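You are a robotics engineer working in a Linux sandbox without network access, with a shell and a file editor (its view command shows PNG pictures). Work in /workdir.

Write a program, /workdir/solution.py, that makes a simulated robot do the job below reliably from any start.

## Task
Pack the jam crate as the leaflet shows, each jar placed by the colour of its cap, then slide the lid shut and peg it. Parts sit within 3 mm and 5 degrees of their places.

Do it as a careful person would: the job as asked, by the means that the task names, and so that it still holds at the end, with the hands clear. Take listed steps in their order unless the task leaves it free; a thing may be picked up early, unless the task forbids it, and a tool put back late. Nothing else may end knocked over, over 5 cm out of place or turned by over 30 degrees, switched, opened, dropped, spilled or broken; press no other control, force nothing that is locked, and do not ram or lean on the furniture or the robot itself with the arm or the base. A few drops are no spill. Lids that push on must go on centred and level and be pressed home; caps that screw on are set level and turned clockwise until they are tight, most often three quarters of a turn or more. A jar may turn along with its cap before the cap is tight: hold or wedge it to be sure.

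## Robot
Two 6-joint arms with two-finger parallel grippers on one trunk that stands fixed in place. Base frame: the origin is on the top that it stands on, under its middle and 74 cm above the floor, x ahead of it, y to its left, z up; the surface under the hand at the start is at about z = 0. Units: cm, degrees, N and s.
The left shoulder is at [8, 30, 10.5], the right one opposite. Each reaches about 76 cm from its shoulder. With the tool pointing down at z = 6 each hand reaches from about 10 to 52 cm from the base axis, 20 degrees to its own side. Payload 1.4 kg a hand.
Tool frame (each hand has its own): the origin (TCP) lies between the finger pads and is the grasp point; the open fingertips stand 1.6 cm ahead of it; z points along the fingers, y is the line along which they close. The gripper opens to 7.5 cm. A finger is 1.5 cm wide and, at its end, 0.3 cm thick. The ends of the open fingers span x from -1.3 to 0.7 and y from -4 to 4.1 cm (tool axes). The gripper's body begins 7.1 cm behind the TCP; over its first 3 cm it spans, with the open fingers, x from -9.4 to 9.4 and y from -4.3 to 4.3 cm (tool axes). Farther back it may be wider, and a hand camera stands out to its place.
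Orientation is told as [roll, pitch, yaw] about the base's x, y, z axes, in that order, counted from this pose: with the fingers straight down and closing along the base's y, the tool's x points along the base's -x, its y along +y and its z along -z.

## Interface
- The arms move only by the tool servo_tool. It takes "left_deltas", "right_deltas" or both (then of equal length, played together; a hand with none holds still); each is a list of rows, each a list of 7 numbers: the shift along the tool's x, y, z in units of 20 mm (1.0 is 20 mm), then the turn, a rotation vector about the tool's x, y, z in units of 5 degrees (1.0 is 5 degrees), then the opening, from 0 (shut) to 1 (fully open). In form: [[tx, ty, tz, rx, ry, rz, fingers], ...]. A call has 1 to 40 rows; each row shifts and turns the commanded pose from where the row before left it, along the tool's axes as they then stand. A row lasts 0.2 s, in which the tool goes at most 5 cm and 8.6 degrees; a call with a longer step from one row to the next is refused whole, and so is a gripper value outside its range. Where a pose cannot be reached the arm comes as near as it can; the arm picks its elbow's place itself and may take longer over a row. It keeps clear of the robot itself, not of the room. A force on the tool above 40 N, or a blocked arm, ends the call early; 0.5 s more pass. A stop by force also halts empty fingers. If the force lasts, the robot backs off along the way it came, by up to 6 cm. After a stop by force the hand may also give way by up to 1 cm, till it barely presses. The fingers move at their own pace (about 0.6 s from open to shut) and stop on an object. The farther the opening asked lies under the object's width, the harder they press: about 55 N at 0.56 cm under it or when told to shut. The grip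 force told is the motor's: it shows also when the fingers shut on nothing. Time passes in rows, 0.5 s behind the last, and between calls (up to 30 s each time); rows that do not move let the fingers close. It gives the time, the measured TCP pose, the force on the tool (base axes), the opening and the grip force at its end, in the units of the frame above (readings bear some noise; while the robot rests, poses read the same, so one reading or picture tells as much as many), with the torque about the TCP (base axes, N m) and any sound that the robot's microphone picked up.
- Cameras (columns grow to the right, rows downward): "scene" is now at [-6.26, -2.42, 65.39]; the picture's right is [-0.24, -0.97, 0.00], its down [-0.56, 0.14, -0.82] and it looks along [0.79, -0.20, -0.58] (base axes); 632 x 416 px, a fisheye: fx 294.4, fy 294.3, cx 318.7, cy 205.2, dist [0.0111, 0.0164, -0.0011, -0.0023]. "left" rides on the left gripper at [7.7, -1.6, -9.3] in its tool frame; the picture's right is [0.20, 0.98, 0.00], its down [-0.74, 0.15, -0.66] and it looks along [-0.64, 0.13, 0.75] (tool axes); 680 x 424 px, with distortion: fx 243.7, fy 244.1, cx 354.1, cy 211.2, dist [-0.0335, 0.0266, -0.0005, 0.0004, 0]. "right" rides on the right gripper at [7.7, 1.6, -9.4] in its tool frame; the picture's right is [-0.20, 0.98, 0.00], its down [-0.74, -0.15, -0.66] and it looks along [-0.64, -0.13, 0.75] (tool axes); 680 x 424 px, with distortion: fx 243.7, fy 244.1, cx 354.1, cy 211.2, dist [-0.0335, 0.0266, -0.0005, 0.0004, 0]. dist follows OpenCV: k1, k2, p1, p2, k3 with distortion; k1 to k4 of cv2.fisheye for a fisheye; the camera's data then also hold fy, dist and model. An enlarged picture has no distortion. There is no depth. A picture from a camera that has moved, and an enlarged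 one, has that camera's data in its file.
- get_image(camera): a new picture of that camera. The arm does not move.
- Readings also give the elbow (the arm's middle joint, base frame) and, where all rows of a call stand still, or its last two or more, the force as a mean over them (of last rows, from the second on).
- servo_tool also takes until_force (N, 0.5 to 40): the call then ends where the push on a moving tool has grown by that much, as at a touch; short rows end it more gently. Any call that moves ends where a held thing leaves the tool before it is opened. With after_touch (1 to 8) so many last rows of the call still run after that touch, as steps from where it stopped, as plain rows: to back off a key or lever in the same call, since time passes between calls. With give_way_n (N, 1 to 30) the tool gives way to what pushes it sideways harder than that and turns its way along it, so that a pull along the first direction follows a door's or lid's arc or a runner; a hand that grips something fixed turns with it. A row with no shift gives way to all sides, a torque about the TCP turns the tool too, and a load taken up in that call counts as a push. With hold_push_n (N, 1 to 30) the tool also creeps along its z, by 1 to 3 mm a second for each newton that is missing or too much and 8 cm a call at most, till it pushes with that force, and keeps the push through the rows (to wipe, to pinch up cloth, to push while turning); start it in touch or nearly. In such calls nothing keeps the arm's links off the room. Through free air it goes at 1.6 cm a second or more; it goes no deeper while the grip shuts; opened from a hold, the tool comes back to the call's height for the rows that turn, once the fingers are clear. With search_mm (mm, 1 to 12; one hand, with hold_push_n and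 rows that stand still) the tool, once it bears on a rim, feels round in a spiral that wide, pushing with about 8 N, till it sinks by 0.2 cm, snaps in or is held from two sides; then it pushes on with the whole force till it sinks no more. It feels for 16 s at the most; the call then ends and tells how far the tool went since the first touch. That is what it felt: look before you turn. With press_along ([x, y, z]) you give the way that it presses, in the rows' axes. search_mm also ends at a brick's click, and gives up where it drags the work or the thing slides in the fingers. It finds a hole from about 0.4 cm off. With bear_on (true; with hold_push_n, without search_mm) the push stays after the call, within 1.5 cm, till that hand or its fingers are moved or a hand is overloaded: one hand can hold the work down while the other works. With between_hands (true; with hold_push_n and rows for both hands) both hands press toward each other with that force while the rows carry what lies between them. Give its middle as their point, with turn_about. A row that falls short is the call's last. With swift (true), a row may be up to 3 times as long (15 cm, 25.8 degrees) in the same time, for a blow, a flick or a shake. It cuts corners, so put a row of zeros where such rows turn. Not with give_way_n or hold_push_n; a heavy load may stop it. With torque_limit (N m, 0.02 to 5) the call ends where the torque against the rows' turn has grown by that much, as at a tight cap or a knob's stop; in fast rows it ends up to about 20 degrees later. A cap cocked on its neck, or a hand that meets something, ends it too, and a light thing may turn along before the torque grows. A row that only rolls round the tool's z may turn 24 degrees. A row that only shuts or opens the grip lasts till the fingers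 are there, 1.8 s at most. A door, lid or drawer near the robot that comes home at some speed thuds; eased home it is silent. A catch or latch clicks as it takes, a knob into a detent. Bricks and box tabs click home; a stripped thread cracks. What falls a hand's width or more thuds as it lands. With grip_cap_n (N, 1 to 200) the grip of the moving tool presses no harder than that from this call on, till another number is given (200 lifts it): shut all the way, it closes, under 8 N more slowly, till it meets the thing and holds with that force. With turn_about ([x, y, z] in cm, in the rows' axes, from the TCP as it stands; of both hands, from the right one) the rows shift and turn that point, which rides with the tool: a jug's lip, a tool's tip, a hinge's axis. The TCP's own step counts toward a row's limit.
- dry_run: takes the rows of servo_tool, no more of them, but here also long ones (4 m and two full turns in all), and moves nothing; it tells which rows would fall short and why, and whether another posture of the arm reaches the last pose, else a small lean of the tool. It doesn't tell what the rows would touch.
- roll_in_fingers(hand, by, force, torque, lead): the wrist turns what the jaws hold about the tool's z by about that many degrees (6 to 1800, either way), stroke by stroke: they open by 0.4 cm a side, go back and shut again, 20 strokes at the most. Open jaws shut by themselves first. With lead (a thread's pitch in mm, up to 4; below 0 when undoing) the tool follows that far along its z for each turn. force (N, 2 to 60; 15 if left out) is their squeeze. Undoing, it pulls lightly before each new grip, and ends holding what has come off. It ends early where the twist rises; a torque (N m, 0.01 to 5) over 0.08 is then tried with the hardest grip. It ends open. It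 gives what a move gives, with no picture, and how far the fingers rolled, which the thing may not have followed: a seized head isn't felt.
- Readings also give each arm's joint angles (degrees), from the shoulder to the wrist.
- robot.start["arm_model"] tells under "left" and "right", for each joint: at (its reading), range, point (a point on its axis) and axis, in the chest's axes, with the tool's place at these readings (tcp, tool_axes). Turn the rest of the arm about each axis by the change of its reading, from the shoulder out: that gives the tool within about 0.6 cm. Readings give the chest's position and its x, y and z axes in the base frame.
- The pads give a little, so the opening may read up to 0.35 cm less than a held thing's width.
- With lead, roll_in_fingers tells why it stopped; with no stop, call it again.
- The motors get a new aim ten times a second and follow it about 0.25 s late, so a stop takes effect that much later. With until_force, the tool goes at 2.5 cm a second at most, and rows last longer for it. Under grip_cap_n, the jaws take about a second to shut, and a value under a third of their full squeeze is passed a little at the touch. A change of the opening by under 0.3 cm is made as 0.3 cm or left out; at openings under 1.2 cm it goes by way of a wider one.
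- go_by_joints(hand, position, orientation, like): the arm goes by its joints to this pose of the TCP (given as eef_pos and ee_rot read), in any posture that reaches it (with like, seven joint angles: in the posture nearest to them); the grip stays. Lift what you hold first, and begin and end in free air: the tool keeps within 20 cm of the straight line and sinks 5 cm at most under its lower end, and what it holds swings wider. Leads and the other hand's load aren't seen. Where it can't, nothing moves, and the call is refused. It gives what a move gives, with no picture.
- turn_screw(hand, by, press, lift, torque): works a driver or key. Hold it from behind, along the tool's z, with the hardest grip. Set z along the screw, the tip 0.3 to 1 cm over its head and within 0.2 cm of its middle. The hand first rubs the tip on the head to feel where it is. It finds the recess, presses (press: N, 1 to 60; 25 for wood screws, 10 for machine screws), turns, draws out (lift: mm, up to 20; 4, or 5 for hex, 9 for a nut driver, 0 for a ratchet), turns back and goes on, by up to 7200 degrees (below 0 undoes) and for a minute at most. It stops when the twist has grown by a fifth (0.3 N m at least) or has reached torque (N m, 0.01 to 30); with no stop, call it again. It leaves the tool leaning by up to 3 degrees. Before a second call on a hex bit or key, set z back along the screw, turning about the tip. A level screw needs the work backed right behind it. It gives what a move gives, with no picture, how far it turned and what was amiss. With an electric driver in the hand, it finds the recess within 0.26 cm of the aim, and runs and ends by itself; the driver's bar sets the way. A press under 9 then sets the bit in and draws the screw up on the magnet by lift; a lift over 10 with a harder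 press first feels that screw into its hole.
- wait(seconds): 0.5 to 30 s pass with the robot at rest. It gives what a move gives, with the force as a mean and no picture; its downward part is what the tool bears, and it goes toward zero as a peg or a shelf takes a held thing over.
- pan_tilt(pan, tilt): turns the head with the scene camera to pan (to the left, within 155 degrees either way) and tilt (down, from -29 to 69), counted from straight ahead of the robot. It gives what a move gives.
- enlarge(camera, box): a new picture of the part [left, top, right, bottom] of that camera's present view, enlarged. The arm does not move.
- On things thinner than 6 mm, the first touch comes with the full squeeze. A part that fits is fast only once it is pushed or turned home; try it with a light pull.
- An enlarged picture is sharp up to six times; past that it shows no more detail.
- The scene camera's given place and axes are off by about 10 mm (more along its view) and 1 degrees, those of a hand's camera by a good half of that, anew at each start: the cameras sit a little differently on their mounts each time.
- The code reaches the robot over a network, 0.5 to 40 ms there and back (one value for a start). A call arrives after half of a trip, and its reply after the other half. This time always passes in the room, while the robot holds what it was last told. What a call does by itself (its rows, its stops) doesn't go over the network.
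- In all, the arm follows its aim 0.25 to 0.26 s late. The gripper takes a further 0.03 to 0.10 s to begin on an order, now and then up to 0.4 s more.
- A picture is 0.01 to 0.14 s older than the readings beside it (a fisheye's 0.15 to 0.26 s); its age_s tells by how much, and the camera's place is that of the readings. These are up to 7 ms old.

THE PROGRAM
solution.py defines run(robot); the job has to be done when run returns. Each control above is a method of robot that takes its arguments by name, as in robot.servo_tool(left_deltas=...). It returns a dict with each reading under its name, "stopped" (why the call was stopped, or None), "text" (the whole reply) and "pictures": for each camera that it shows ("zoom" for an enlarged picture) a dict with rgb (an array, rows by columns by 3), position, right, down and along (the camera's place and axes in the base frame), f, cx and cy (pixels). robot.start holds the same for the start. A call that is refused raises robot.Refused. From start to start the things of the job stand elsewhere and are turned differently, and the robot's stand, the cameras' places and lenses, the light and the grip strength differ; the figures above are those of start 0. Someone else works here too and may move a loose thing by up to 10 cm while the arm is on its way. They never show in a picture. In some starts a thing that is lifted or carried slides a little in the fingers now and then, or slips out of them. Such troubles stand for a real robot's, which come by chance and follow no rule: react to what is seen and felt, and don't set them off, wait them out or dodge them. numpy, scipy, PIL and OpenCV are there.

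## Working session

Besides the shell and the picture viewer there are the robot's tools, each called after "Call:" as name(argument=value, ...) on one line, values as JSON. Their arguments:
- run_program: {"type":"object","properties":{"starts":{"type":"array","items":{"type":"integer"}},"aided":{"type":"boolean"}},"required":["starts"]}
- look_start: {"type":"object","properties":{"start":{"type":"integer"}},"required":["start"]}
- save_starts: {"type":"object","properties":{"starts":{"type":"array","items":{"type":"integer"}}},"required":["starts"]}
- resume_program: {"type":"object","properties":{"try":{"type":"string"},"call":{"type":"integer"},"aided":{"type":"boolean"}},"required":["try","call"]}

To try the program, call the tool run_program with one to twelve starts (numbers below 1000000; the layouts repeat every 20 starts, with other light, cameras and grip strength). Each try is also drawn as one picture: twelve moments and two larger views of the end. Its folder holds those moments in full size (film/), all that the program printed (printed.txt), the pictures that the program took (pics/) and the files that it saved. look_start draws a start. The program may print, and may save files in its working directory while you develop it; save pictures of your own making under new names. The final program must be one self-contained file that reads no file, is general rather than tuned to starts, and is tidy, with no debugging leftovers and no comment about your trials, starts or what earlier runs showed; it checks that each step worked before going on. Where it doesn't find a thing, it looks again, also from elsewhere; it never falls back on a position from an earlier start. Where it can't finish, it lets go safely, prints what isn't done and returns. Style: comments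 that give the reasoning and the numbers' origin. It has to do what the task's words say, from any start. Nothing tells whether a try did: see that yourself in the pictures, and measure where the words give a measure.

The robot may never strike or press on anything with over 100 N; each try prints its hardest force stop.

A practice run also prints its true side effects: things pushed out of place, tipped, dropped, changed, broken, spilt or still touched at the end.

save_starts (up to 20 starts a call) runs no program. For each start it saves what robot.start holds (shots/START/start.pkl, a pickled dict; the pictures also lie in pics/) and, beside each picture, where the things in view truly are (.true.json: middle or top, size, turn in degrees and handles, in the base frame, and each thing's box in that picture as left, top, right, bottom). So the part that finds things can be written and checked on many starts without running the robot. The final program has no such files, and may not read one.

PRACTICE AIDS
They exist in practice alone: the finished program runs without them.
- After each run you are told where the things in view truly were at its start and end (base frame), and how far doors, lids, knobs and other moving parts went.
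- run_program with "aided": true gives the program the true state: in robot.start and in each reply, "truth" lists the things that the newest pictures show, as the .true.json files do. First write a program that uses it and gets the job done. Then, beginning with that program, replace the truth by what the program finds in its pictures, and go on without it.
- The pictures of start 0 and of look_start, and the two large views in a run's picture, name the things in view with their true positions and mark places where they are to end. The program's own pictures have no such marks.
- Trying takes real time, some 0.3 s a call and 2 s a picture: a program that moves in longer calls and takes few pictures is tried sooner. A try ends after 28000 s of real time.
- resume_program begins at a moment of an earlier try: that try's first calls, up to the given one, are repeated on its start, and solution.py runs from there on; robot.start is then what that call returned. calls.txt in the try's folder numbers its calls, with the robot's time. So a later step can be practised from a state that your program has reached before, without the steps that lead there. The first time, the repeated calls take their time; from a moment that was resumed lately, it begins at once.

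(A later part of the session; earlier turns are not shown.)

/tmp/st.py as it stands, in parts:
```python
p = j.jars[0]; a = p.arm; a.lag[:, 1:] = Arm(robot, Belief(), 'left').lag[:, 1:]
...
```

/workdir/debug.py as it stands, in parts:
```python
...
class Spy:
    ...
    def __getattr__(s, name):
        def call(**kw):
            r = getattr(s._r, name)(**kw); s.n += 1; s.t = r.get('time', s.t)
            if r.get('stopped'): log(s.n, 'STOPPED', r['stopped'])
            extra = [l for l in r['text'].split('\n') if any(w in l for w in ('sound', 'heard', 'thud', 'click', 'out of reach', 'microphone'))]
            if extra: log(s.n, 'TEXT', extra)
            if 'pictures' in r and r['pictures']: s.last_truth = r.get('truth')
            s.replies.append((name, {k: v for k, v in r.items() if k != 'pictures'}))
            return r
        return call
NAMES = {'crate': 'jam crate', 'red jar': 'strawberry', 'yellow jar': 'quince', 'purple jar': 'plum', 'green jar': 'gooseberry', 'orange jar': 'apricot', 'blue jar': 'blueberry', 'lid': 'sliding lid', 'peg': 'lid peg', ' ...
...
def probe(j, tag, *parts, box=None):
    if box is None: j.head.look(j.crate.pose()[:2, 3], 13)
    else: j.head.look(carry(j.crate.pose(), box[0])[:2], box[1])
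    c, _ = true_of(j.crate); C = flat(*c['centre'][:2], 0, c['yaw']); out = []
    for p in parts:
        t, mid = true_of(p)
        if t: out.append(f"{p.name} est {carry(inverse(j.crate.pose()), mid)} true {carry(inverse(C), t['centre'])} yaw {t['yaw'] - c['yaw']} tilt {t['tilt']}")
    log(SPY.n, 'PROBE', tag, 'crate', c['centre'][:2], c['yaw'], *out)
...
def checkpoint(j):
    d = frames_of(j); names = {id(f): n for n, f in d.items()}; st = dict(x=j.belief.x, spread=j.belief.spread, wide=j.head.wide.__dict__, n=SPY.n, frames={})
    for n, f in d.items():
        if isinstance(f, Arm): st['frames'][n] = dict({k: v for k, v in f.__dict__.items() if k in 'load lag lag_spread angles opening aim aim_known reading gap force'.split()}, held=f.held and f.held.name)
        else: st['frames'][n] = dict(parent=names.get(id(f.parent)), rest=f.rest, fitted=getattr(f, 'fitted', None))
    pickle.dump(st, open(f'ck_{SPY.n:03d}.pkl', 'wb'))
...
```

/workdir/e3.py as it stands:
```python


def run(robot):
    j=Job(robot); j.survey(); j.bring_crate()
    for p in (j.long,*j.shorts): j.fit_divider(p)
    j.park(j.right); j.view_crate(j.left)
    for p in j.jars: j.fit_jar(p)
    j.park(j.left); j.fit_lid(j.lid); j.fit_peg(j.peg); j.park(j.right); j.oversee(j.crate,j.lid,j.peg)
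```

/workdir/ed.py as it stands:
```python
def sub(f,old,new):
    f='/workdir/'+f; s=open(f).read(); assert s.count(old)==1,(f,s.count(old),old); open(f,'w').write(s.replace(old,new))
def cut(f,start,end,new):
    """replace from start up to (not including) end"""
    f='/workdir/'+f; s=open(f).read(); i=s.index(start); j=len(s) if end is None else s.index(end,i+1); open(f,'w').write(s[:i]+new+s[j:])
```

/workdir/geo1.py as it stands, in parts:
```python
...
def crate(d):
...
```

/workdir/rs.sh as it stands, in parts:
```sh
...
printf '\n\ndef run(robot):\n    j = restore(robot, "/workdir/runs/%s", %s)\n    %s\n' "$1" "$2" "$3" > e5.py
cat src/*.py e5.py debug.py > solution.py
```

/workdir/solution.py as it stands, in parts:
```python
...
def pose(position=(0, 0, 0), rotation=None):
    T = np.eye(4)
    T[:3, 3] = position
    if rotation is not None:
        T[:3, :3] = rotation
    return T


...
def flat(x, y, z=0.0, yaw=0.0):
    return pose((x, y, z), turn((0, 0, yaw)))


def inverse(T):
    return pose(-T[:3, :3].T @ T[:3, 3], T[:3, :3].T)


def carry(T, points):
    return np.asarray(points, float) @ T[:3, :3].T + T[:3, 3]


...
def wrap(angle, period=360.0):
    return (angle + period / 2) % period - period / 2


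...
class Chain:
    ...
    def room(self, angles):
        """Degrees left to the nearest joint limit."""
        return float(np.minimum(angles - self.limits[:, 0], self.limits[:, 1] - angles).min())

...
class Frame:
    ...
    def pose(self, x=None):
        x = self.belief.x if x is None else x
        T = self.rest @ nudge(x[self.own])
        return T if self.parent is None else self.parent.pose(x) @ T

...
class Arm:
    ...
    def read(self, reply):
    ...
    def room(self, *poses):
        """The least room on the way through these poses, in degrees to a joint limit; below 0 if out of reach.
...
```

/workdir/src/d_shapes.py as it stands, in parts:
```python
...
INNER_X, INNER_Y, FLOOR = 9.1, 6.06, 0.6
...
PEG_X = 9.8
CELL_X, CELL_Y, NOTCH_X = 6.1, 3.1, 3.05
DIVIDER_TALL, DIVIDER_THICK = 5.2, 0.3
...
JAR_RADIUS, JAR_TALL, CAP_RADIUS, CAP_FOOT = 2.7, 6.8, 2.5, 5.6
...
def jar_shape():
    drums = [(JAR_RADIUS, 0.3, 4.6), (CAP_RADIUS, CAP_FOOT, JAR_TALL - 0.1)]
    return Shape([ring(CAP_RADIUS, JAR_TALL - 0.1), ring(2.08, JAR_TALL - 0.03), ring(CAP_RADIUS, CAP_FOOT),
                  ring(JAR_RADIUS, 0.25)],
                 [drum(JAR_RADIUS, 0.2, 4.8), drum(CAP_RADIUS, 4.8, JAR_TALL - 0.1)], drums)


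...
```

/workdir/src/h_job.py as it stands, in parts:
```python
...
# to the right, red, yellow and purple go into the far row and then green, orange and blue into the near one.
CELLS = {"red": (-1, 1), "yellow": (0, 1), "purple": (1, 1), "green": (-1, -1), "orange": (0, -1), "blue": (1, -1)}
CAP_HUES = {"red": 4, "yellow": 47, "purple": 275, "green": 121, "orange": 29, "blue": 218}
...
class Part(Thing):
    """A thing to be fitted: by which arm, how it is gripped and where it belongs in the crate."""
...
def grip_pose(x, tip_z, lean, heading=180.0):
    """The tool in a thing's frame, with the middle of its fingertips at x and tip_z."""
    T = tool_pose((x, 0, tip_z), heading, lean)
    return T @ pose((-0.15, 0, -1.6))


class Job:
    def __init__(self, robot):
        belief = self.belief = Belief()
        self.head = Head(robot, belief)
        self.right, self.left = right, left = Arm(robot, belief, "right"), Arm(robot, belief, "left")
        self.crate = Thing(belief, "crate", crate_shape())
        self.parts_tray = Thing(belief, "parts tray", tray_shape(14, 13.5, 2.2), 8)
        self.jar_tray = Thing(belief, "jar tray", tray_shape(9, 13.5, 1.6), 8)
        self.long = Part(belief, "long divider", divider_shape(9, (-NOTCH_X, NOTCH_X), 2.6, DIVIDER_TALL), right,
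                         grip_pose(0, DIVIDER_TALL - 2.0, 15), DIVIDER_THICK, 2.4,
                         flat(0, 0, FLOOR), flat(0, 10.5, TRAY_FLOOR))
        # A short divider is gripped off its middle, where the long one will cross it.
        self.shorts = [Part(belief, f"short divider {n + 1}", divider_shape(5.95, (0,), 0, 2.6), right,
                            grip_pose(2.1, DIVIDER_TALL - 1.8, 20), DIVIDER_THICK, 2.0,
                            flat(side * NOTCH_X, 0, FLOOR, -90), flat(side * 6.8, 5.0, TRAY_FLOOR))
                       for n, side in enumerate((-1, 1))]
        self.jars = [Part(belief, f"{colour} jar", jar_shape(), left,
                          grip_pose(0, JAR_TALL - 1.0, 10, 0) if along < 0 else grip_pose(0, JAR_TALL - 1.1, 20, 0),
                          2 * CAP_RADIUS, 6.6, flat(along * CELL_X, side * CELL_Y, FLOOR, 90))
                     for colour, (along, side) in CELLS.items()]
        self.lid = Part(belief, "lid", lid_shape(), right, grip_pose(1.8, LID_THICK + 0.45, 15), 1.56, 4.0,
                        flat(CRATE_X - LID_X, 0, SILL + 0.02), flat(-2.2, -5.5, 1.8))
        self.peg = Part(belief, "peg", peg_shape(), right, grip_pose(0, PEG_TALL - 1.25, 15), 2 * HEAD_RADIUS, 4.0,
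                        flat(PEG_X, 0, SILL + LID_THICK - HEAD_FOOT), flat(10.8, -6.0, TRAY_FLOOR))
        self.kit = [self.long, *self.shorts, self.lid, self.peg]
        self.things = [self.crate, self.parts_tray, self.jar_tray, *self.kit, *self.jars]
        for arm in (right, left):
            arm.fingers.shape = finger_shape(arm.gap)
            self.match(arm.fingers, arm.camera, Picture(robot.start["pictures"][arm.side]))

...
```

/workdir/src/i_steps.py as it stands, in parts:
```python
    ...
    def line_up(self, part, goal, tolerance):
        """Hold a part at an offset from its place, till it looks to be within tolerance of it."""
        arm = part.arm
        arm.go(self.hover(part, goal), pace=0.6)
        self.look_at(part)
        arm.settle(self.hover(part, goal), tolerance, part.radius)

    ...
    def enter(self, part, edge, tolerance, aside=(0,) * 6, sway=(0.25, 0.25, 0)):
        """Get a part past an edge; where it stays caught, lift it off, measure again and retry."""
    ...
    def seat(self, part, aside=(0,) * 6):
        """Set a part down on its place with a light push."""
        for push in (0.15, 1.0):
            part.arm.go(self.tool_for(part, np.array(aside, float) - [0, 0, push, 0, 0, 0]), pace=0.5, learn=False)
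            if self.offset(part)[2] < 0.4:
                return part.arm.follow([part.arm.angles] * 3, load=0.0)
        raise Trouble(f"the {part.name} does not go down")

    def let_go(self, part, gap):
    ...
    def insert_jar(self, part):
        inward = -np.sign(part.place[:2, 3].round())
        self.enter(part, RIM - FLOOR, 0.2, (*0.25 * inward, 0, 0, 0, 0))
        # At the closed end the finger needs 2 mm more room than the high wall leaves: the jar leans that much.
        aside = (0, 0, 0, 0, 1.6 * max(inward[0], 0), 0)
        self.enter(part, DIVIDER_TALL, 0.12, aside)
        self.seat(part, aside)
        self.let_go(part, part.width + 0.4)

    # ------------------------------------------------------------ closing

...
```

View /workdir/m.png

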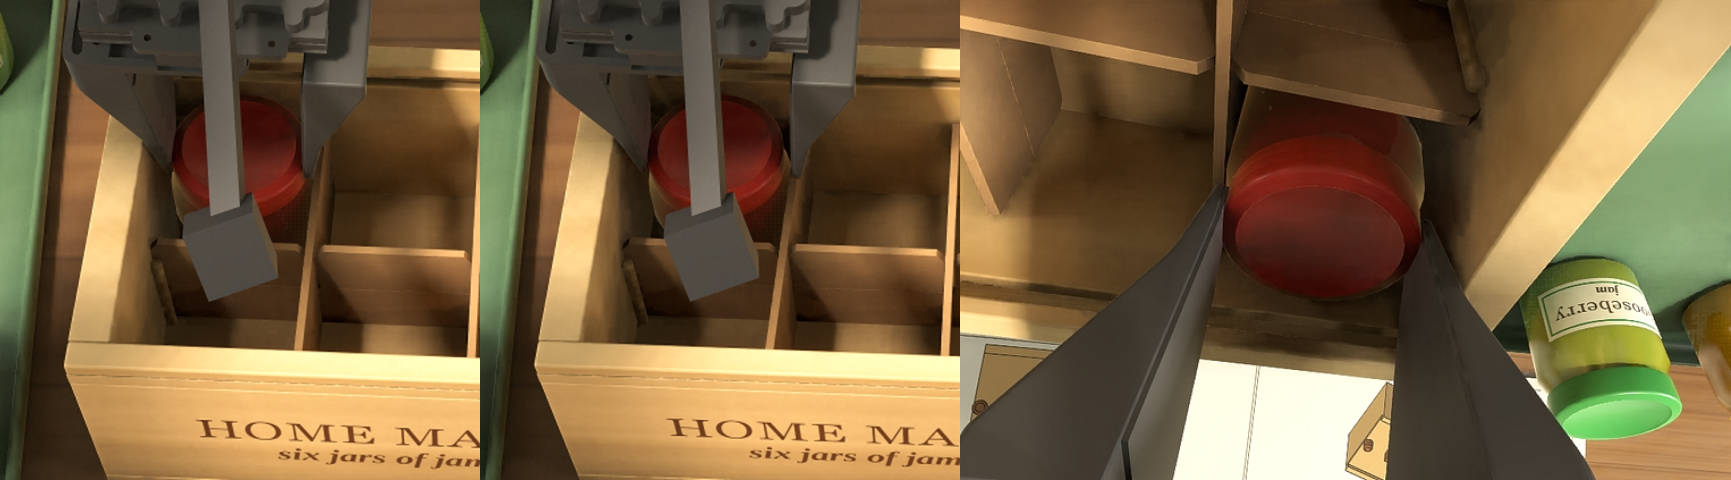

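```bash
cd /workdir && python3 - <<'E'
from ed import *
sub('src/d_shapes.py','CELL_X, CELL_Y, NOTCH_X = 6.1, 3.1, 3.05','CELL_X, CELL_Y, NOTCH_X = 6.1, 3.05, 3.05')
sub('src/h_job.py','''CELLS = {"red": (-1, 1), "yellow": (0, 1), "purple": (1, 1), "green": (-1, -1), "orange": (0, -1), "blue": (1, -1)}''',
'''# Each row's middle jar comes last, since the fingers that set an end jar down need its room.
CELLS = {"red": (-1, 1), "purple": (1, 1), "yellow": (0, 1), "green": (-1, -1), "blue": (1, -1), "orange": (0, -1)}''')
cut('src/h_job.py','        self.jars = [Part(','        self.lid = Part(','''        # Between a cap and the high closed end there is no room for a finger, so there the fingers
        # stand upright across the cell's diagonal, their flaring sides toward the crate's middle.
        self.jars = [Part(belief, f"{colour} jar", jar_shape(), left,
                          grip_pose(0, JAR_TALL - (0.9 if along > 0 else 1.1), 0 if along < 0 else 20, 0),
                          2 * CAP_RADIUS, 6.6, flat(along * CELL_X, side * CELL_Y, FLOOR, -45 * side if along < 0 else 90))
                     for colour, (along, side) in CELLS.items()]
''')
cut('src/i_steps.py','        # At the closed end the finger needs','    # ------------------------------------------------------------ closing','''        self.enter(part, DIVIDER_TALL, 0.15)
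        self.line_up(part, (0, 0, 0.7, 0, 0, 0), 0.1)
        self.seat(part)
        # Round a middle jar the fingers open till their backs, 0.45 thick, have its neighbours in their places.
        self.let_go(part, part.width + 0.35 if inward[0] else 2 * (CELL_X - CAP_RADIUS - 0.45))

''')
s=open('debug.py').read()
s=s.replace("        return r\n    setattr(cls, name, g)","        if name == 'let_go' and 'jar' in a[0].name and SPY.last_truth: probe(self, 'jars', *[p for p in self.jars if p.fitted], *self.shorts)\n        return r\n    setattr(cls, name, g)")
s=s.replace('''out.append(f"{p.name} est {carry(inverse(j.crate.pose()), mid)} true {carry(inverse(C), t['centre'])} yaw {t['yaw'] - c['yaw']} tilt {t['tilt']}")''','''out.append(f"| {p.name[:3]} {(carry(inverse(C), t['centre']) - p.place[:3, 3])[:2]}" + (f" yaw {wrap(t['yaw'] - c['yaw'] - 90, 180)}" if 'short' in p.name else ''))''')
# restore by name, as the order of frames may change
s=s.replace("else: st['frames'][n] = dict(parent=","else: st['frames'][n] = dict(own=f.own, parent=")
open('debug.py','w').write(s)
E
cat src/*.py e3.py debug.py > solution.py && python3 mock.py 16 18 3 0 4 8
```

```text
    over = self.hover(part, (0, 0, CLEAR_Z - part.place[2, 3], 0, 0, 0))
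  File "/workdir/solution.py", line 1276, in hover
    return part.arm.eased(T, (T @ part.seen_from(part.arm))[:3, 3], part.radius)
           ~~~~~~~~~~~~~~^^^^^^^^^^^^^^^^^^^^^^^^^^^^^^^^^^^^^^^^^^^^^^^^^^^^^^^
  File "/workdir/solution.py", line 779, in eased
    raise Trouble(f"the {self.side} arm does not reach {T[:3, 3].round(1)}")
Trouble: the left arm does not reach [25.9  9.  17.5]

layout 16 robot time 184 calls 89 pics 51 cpu 5
    over = self.hover(part, (0, 0, CLEAR_Z - part.place[2, 3], 0, 0, 0))
  File "/workdir/solution.py", line 1276, in hover
    return part.arm.eased(T, (T @ part.seen_from(part.arm))[:3, 3], part.radius)
           ~~~~~~~~~~~~~~^^^^^^^^^^^^^^^^^^^^^^^^^^^^^^^^^^^^^^^^^^^^^^^^^^^^^^^
  File "/workdir/solution.py", line 779, in eased
    raise Trouble(f"the {self.side} arm does not reach {T[:3, 3].round(1)}")
Trouble: the left arm does not reach [25.9  4.  17.5]

layout 18 robot time 151 calls 78 pics 46 cpu 4
    over = self.hover(part, (0, 0, CLEAR_Z - part.place[2, 3], 0, 0, 0))
  File "/workdir/solution.py", line 1276, in hover
    return part.arm.eased(T, (T @ part.seen_from(part.arm))[:3, 3], part.radius)
           ~~~~~~~~~~~~~~^^^^^^^^^^^^^^^^^^^^^^^^^^^^^^^^^^^^^^^^^^^^^^^^^^^^^^^
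  File "/workdir/solution.py", line 779, in eased
    raise Trouble(f"the {self.side} arm does not reach {T[:3, 3].round(1)}")
Trouble: the left arm does not reach [25.9  9.2 17.5]

layout 3 robot time 157 calls 78 pics 46 cpu 5
    over = self.hover(part, (0, 0, CLEAR_Z - part.place[2, 3], 0, 0, 0))
  File "/workdir/solution.py", line 1276, in hover
    return part.arm.eased(T, (T @ part.seen_from(part.arm))[:3, 3], part.radius)
           ~~~~~~~~~~~~~~^^^^^^^^^^^^^^^^^^^^^^^^^^^^^^^^^^^^^^^^^^^^^^^^^^^^^^^
  File "/workdir/solution.py", line 779, in eased
    raise Trouble(f"the {self.side} arm does not reach {T[:3, 3].round(1)}")
Trouble: the left arm does not reach [25.9  9.  17.5]

layout 0 robot time 151 calls 78 pics 46 cpu 5
    over = self.hover(part, (0, 0, CLEAR_Z - part.place[2, 3], 0, 0, 0))
  File "/workdir/solution.py", line 1276, in hover
    return part.arm.eased(T, (T @ part.seen_from(part.arm))[:3, 3], part.radius)
           ~~~~~~~~~~~~~~^^^^^^^^^^^^^^^^^^^^^^^^^^^^^^^^^^^^^^^^^^^^^^^^^^^^^^^
  File "/workdir/solution.py", line 779, in eased
    raise Trouble(f"the {self.side} arm does not reach {T[:3, 3].round(1)}")
Trouble: the left arm does not reach [25.9  9.  17.5]

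layout 4 robot time 157 calls 78 pics 46 cpu 5
    over = self.hover(part, (0, 0, CLEAR_Z - part.place[2, 3], 0, 0, 0))
  File "/workdir/solution.py", line 1276, in hover
    return part.arm.eased(T, (T @ part.seen_from(part.arm))[:3, 3], part.radius)
           ~~~~~~~~~~~~~~^^^^^^^^^^^^^^^^^^^^^^^^^^^^^^^^^^^^^^^^^^^^^^^^^^^^^^^
  File "/workdir/solution.py", line 779, in eased
    raise Trouble(f"the {self.side} arm does not reach {T[:3, 3].round(1)}")
Trouble: the left arm does not reach [25.9  9.  17.5]

layout 8 robot time 153 calls 78 pics 46 cpu 5
```

```bash
cd /workdir && wc -l src/*.py e3.py debug.py mock.py && cat src/a_geom.py src/b_vision.py src/c_kin.py
```

```text
   58 src/a_geom.py
  275 src/b_vision.py
   69 src/c_kin.py
  136 src/d_shapes.py
  147 src/e_belief.py
  199 src/f_arm.py
   67 src/g_find.py
  250 src/h_job.py
  240 src/i_steps.py
    8 e3.py
  104 debug.py
   72 mock.py
 1625 total
import cv2
import numpy as np
from scipy.optimize import linear_sum_assignment
from scipy.spatial import ConvexHull
from scipy.spatial.transform import Rotation

# ---------------------------------------------------------------- poses
# A pose is a 4 x 4 matrix; lengths are in cm and angles in degrees throughout.


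def pose(position=(0, 0, 0), rotation=None):
    T = np.eye(4)
    T[:3, 3] = position
    if rotation is not None:
        T[:3, :3] = rotation
    return T


def turn(vector):
    """The rotation matrix of a rotation vector."""
    return cv2.Rodrigues(np.radians(np.asarray(vector, float)))[0]


def turn_of(rotation):
    return np.degrees(Rotation.from_matrix(rotation[:3, :3]).as_rotvec())


def nudge(six):
    """The pose of a shift (first three numbers) and a rotation vector (last three)."""
    return pose(six[:3], turn(six[3:6]))


def six_of(T):
    return np.r_[T[:3, 3], turn_of(T)]


def flat(x, y, z=0.0, yaw=0.0):
    return pose((x, y, z), turn((0, 0, yaw)))


def inverse(T):
    return pose(-T[:3, :3].T @ T[:3, 3], T[:3, :3].T)


def carry(T, points):
    return np.asarray(points, float) @ T[:3, :3].T + T[:3, 3]


def yaw_of(T):
    return float(np.degrees(np.arctan2(T[1, 0], T[0, 0])))


def wrap(angle, period=360.0):
    return (angle + period / 2) % period - period / 2


def length(vector):
    return float(np.linalg.norm(vector))


# ---------------------------------------------------------------- pictures and edge fitting


class Picture:
    """One picture with its lens and the camera's pose as the robot tells it."""

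    def __init__(self, data):
        self.rgb = np.ascontiguousarray(data["rgb"][:, :, :3])
        axes = np.array([data["right"], data["down"], data["along"]], float).T
        self.told = pose(data["position"], Rotation.from_matrix(axes).as_matrix())
        self.focus = np.array([data["f"], data.get("fy", data["f"])], float)
        self.centre = np.array([data["cx"], data["cy"]], float)
        self.fisheye = data.get("model") == "fisheye"
        self.dist = np.r_[np.array(data.get("dist", []), float), np.zeros(5)][:5]
        self.size = np.array(self.rgb.shape[1::-1])
        # Logarithms make an edge in the shade count as much as one in the light.
        self.tone = np.log(cv2.GaussianBlur(self.rgb.astype(np.float32), (0, 0), 0.7) + 20.0)
        self.distances = None

    def pixels(self, points):
        """Where points, given in the camera's axes, show."""
        z = np.maximum(points[..., 2], 1e-3)
        x, y = points[..., 0] / z, points[..., 1] / z
        r2 = x * x + y * y
        k = self.dist
        if self.fisheye:
            r = np.sqrt(r2) + 1e-9
            a = np.arctan(r)
            gain = a * (1 + k[0] * a**2 + k[1] * a**4 + k[2] * a**6 + k[3] * a**8) / r
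            bent = np.stack([x * gain, y * gain], -1)
        else:
            near = np.minimum(r2, 4.0)
            gain = 1 + k[0] * near + k[1] * near**2 + k[4] * near**3
            bent = np.stack([x * gain + 2 * k[2] * x * y + k[3] * (r2 + 2 * x * x),
                             y * gain + 2 * k[3] * x * y + k[2] * (r2 + 2 * y * y)], -1)
        return bent * self.focus + self.centre

    def rays(self, pixels):
        lens = np.array([[self.focus[0], 0, self.centre[0]], [0, self.focus[1], self.centre[1]], [0, 0, 1]])
        pixels = np.asarray(pixels, float).reshape(-1, 1, 2)
        if self.fisheye:
            plain = cv2.fisheye.undistortPoints(pixels, lens, self.dist[:4])
        else:
            plain = cv2.undistortPoints(pixels, lens, self.dist)
        return np.c_[plain.reshape(-1, 2), np.ones(len(pixels))]

    def shows(self, pixels, margin=3):
        return np.all((pixels > margin) & (pixels < self.size - 1 - margin), axis=-1)

    def sample(self, pixels, layer=None):
        layer = self.tone if layer is None else layer
        grid = pixels.astype(np.float32).reshape(pixels.shape[0], -1, 2)
        values = cv2.remap(layer, grid, None, cv2.INTER_LINEAR, borderMode=cv2.BORDER_REPLICATE)
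        return values.reshape(pixels.shape[:-1] + layer.shape[2:])


def hull(corners):
    """A convex solid as the planes of its faces: rows [normal, offset], below 0 inside."""
    return np.unique(ConvexHull(np.asarray(corners, float)).equations.round(5), axis=0)


class Shape:
    """A rigid thing: lines that show as edges, and convex solids that hide what lies behind them.

    drums are upright cylinders (radius, foot, top) about the z axis, whose flanks show as edges too.
    """

    def __init__(self, lines, solids=(), drums=()):
        self.lines = [np.array(line, float) for line in lines]
        self.solids = [np.array(corners, float) for corners in solids]
        self.drums = list(drums)
        faces = [hull(corners) for corners in self.solids]
        most = max([len(f) for f in faces], default=1)
        self.faces = np.array([np.resize(f, (most, 4)) for f in faces]).reshape(-1, most, 4)
        self.corners = np.vstack(self.solids)
        self.dots = self.dotted(self.lines)

    @staticmethod
    def dotted(lines):
        """Points 0.4 mm apart along the lines, with their directions and the number of their line."""
        dots = []
        for number, line in enumerate(lines):
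            for a, b in zip(line, line[1:]):
                count = max(1, int(length(b - a) / 0.04))
                points = a + np.outer((np.arange(count) + 0.5) / count, b - a)
                dots.append(np.c_[points, np.tile([*(b - a) / length(b - a), number], (count, 1))])
        return np.vstack(dots) if dots else np.zeros((0, 7))

    def flanks(self, eye):
        lines = []
        for radius, foot, top in self.drums:
            if length(eye[:2]) > 1.05 * radius:
                for sign in (1, -1):
                    angle = np.arctan2(eye[1], eye[0]) + sign * np.arccos(radius / length(eye[:2]))
                    lines.append(np.array([(radius * np.cos(angle), radius * np.sin(angle), z) for z in (foot, top)]))
        return self.dotted(lines) + [0, 0, 0, 0, 0, 0, len(self.lines)]

    def hides(self, eye, points, margin):
        """Which points lie behind the solids, grown by margin, as seen from eye."""
        if len(self.faces) == 0 or len(points) == 0:
            return np.zeros(len(points), bool)
        room = margin - self.faces[..., 3] - self.faces[..., :3] @ eye
        rate = np.tensordot(points - eye, self.faces[..., :3], (1, 2)) + 1e-12
        meet = room / rate
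        enter, leave = np.where(rate < 0, meet, -np.inf).max(-1), np.where(rate > 0, meet, np.inf).min(-1)
        return ((enter < leave) & (enter < 1) & (leave > 0)).any(1)

    def samples(self, picture, T, spacing, screens=()):
        """Points about spacing px apart on the edges that show, with their directions and line numbers.

        screens are other things that may stand in front, as (shape, pose in the camera, margin).
        """
        eye = inverse(T)[:3, 3]
        dots = np.vstack([self.dots, self.flanks(eye)])
        seen = carry(T, dots[:, :3])
        pixels = picture.pixels(seen)
        step = np.linalg.norm(np.diff(pixels, axis=0, prepend=pixels[:1]), axis=1)
        step[np.diff(dots[:, 6], prepend=-1) != 0] = 0
        cell = np.cumsum(np.minimum(step, spacing)) // spacing
        keep = (np.diff(cell, prepend=0) > 0) & (seen[:, 2] > 1.5) & picture.shows(pixels)
        keep[keep] = ~self.hides(eye, dots[keep, :3], -0.02)
        for shape, S, margin in screens:
            back = inverse(S)
            keep[keep] = ~shape.hides(back[:3, 3], carry(back, seen[keep]), margin)
        return dots[keep, :3], dots[keep, 3:6], dots[keep, 6].astype(int)


def outline(picture, T, points, directions):
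    """The pixels of edge points and the edges' unit normals there."""
    pixels = picture.pixels(carry(T, points))
    along = picture.pixels(carry(T, points + 0.02 * directions)) - pixels
    along /= np.linalg.norm(along, axis=-1, keepdims=True) + 1e-9
    return pixels, np.stack([-along[..., 1], along[..., 0]], -1)


def crossings(picture, pixels, normals, reach):
    """The edges met within reach px along each normal: their offsets and strengths (0 where none)."""
    steps = np.arange(-np.ceil(reach) - 2, np.ceil(reach) + 2.1, 0.5)
    along = np.stack([normals[:, 1], -normals[:, 0]], -1)
    line = pixels[:, None] + steps[None, :, None] * normals[:, None]
    # Five lines side by side average out the grain and weaken edges that run another way.
    profile = sum(picture.sample(line + side * along[:, None]) for side in (-3, -1.5, 0, 1.5, 3)) / 5
    slope = np.sqrt(((profile[:, 2:] - profile[:, :-2]) ** 2).mean(-1))
    before, here, after = slope[:, :-2], slope[:, 1:-1], slope[:, 2:]
    peak = (here > before) & (here >= after) & (here > FAINT_EDGE) & picture.shows(line[:, 2:-2], 1)
    offsets = steps[2:-2] + 0.25 * (before - after) / np.minimum(before - 2 * here + after, -1e-9) * peak
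    return offsets, here * peak


FAINT_EDGE = 0.012  # change of log brightness per px: about twice the cameras' grain after averaging
CLEAR_EDGE = 0.05


class Sight:
    """One shape in one picture; place(x) gives its pose in the camera for the unknowns x."""

    def __init__(self, picture, shape, place, screens=None, spacing=5.0):
        self.picture, self.shape, self.place, self.spacing = picture, shape, place, spacing
        self.screens = screens or (lambda x: ())

    def samples(self, x, spacing=None):
        return self.shape.samples(self.picture, self.place(x), spacing or self.spacing, self.screens(x))


def refine(sights, x, spread, reaches=(8, 5, 3, 2), mean=None):
    """Pull the shapes' edges onto the pictures' edges. spread is the covariance of x about mean.

    Returns x, its covariance, and for each sight the share of its edge points that found an edge
    and how many there were.
    """
    x = np.array(x, float)
    mean = np.zeros(len(x)) if mean is None else mean
    prior = np.linalg.inv(spread)
    stiffness, support = prior, []
    for reach in reaches:
        found, support = [], []
        for sight in sights:
            points, directions, number = sight.samples(x)
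            if len(points) == 0:
                support.append((0.0, 0))
                continue
            pixels, normals = outline(sight.picture, sight.place(x), points, directions)
            slopes = np.stack([((sight.picture.pixels(carry(sight.place(x + 1e-3 * e), points)) - pixels)
                                * normals).sum(1) / 1e-3 for e in np.eye(len(x))], 1)
            offsets, strengths = crossings(sight.picture, pixels, normals, reach)
            # The points of one edge share its error (bevel, shadow), so long edges are weighted down.
            weight = 1 / np.sqrt(1 + np.bincount(number)[number] / 4)
            found.append((slopes, offsets, np.minimum(strengths / CLEAR_EDGE, 1.5), weight))
            support.append(len(found) - 1)
        move = np.zeros(len(x))
        hits = []
        for width in (0.6 * reach, 0.45 * reach, 0.35 * reach, 0.35 * reach):
            stiffness, pull, hits = prior.copy(), prior @ (mean - x), []
            for slopes, offsets, strengths, weight in found:
                off = offsets - (slopes @ move)[:, None]
                liking = strengths * np.exp(-0.5 * (off / width) ** 2)
                best = liking.argmax(1)
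                rows = np.arange(len(best))
                trust = weight * np.minimum(liking[rows, best], 1) / max(0.5, 0.5 * width) ** 2
                stiffness += slopes.T @ (slopes * trust[:, None])
                pull += slopes.T @ (trust * offsets[rows, best])
                hits.append((float(np.minimum(2 * liking[rows, best], 1).mean()), len(best)))
            move = np.linalg.solve(stiffness, pull)
        x += move
        support = [s if isinstance(s, tuple) else hits[s] for s in support]
    return x, np.linalg.inv(stiffness), support


def edge_distances(picture):
    """For each of 12 edge directions, how many px it is to the nearest such edge."""
    if picture.distances is None:
        dx = cv2.Sobel(picture.tone, cv2.CV_32F, 1, 0, scale=1 / 8)
        dy = cv2.Sobel(picture.tone, cv2.CV_32F, 0, 1, scale=1 / 8)
        strongest = (dx * dx + dy * dy).argmax(-1)[..., None]
        dx, dy = (cv2.GaussianBlur(np.take_along_axis(d, strongest, -1)[..., 0], (0, 0), 0.7) for d in (dx, dy))
        lines = cv2.Canny((dx * 2000).astype(np.int16), (dy * 2000).astype(np.int16),
                          2000 * 1.3 * FAINT_EDGE, 2000 * 2.5 * FAINT_EDGE, L2gradient=True) > 0
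        angle = np.degrees(np.arctan2(dy, dx))
        picture.distances = np.stack([
            cv2.distanceTransform((~(lines & (np.abs(wrap(angle - 15 * k, 180)) < 14))).astype(np.uint8),
                                  cv2.DIST_L2, 3) for k in range(12)])
    return picture.distances


def nearness(picture, points, normals, width):
    """How well edge points (camera axes, guesses by points) lie on edges of their direction, from 0 to 1."""
    way = np.round(np.degrees(np.arctan2(normals[:, 1], normals[:, 0])) / 15).astype(int) % 12
    pixels = picture.pixels(points)
    at = np.clip(pixels + 0.5, 0, picture.size - 1).astype(int)
    near = 1 / (1 + (edge_distances(picture)[way, at[..., 1], at[..., 0]] / width) ** 2)
    return np.where(picture.shows(pixels), near, 0.3).mean(-1)


def search(sight, spread, tries=3000, keep=6, mean=None, seed=0):
    """Find a shape whose place is known only roughly: sift random guesses, then refine the best few."""
    random = np.random.default_rng(seed)
    mean = np.zeros(len(spread)) if mean is None else mean
    root = np.linalg.cholesky(spread)
    picture = sight.picture
    points, directions, _ = sight.samples(mean, 6)
    if len(points) < 8:
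        return mean, spread, (0.0, 0)
    thin = slice(None, None, 1 + len(points) // 130)
    points, directions = points[thin], directions[thin]
    # The pose is linear enough in the unknowns to shift the points by their slopes.
    middle = carry(sight.place(mean), points)
    slopes = np.stack([(carry(sight.place(mean + 1e-2 * e), points) - middle) / 1e-2 for e in root.T])
    _, normals = outline(picture, sight.place(mean), points, directions)
    base = picture.pixels(middle)
    wobble = np.sqrt(sum((((picture.pixels(middle + 0.1 * s) - base) * normals).sum(1) / 0.1) ** 2 for s in slopes))
    wobble = max(float(np.median(wobble)), 2.0)

    def scores(guesses, width):
        return nearness(picture, middle + np.tensordot(guesses, slopes, 1), normals, width) - 0.002 * (guesses**2).sum(1)

    guesses = 1.2 * random.standard_normal((tries, len(mean)))
    width = max(wobble / 3, 2.0)
    guesses = guesses[np.argsort(-scores(guesses, width))[:60]]
    for stride in (0.5, 0.4, 0.3, 0.22, 0.16, 0.12, 0.09, 0.06, 0.04):
        width = max(0.6 * stride * wobble, 1.5)
        offspring = guesses[:, None] + stride * random.standard_normal((len(guesses), 40, len(mean))) * \
            random.uniform(0.2, 1, (len(guesses), 40, 1))
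        offspring[:, 0] = guesses
        marks = scores(offspring.reshape(-1, len(mean)), width).reshape(len(guesses), -1)
        guesses = offspring[np.arange(len(guesses)), marks.argmax(1)]
        guesses = guesses[np.argsort(-marks.max(1))[:max(keep, int(0.78 * len(guesses)))]]
    results = []
    for guess in guesses[:keep]:
        x, covariance, (support,) = refine([sight], mean + root @ guess, spread, (7, 5, 3, 2), mean)
        oddness = (x - mean) @ np.linalg.solve(spread, x - mean)
        results.append((support[0] * min(1, support[1] / (0.7 * len(points) * thin.step)) - 0.002 * oddness,
                        x, covariance, support))
    return max(results, key=lambda result: result[0])[1:]


# ---------------------------------------------------------------- arm geometry

DOWN = np.diag([-1.0, 1.0, -1.0])  # the tool's axes when it points straight down


def tool_pose(position, heading=0.0, lean=0.0):
    """The tool pointing down, turned by heading, its fingers swung forward (away from its camera) by lean."""
    return pose(position, turn((0, 0, heading)) @ turn((0, -lean, 0)) @ DOWN)


class Chain:
    """One arm's joints, from robot.start["arm_model"]."""

    def __init__(self, start, side):
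        model = start["arm_model"][side]
        self.real = [i for i, axis in enumerate(model["axis"]) if length(axis) > 0.5]
        chest = pose(start["chest position"], np.array(start["chest axes"], float).T)
        self.rest = np.array(model["at"], float)[self.real]
        self.limits = np.array(model["range"], float)[self.real]
        self.points = carry(chest, np.array(model["point"])[self.real])
        axes = np.array(model["axis"], float)[self.real] @ chest[:3, :3].T
        self.axes = axes / np.linalg.norm(axes, axis=1, keepdims=True)
        self.tool = chest @ pose(model["tcp"], Rotation.from_matrix(np.array(model["tool_axes"]).T).as_matrix())
        self.foot = self.points[0, :2]

    def forward(self, angles):
        """The tool's pose, and each joint's axis and a point on it."""
        T, axes, points = np.eye(4), [], []
        for axis, point, change in zip(self.axes, self.points, angles - self.rest):
            axes.append(T[:3, :3] @ axis)
            points.append(carry(T, point))
            rotation = turn(axis * change)
            T = T @ pose(point - rotation @ point, rotation)
        return T @ self.tool, np.array(axes), np.array(points)

    def levers(self, angles, point):
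        """Each joint's lever, in units of 10 cm, for a weight at this point of the tool."""
        T, axes, points = self.forward(angles)
        reach = carry(T, point) - points
        return (axes[:, 1] * reach[:, 0] - axes[:, 0] * reach[:, 1]) / 10

    def solve(self, T, guess=None):
        """Joint angles for a pose, or None. A turn of one degree counts like 0.3 cm."""
        angles = (self.rest if guess is None else guess).copy()
        for _ in range(80):
            now, axes, points = self.forward(angles)
            miss = np.r_[T[:3, 3] - now[:3, 3], 0.3 * turn_of(T @ inverse(now))]
            if length(miss) < 1e-3:
                return angles
            slopes = np.vstack([np.radians(np.cross(axes, now[:3, 3] - points).T), 0.3 * axes.T])
            step = np.linalg.solve(slopes.T @ slopes + 1e-5 * np.eye(6), slopes.T @ miss)
            angles += step * min(1, 20 / np.abs(step).max())
        return None

    def seed(self, T):
        """A first guess at the joint angles for a pose with the tool about down."""
        bearing = self.bearing(T[:3, 3])
        heading = np.degrees(np.arctan2(T[1, 1], T[0, 1])) - 90
        return np.array([bearing, *self.rest[1:5], wrap(bearing - heading)])

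    def room(self, angles):
        """Degrees left to the nearest joint limit."""
        return float(np.minimum(angles - self.limits[:, 0], self.limits[:, 1] - angles).min())

    def bearing(self, point):
        """The direction from the arm's foot to a point."""
        return float(np.degrees(np.arctan2(point[1] - self.foot[1], point[0] - self.foot[0])))
```

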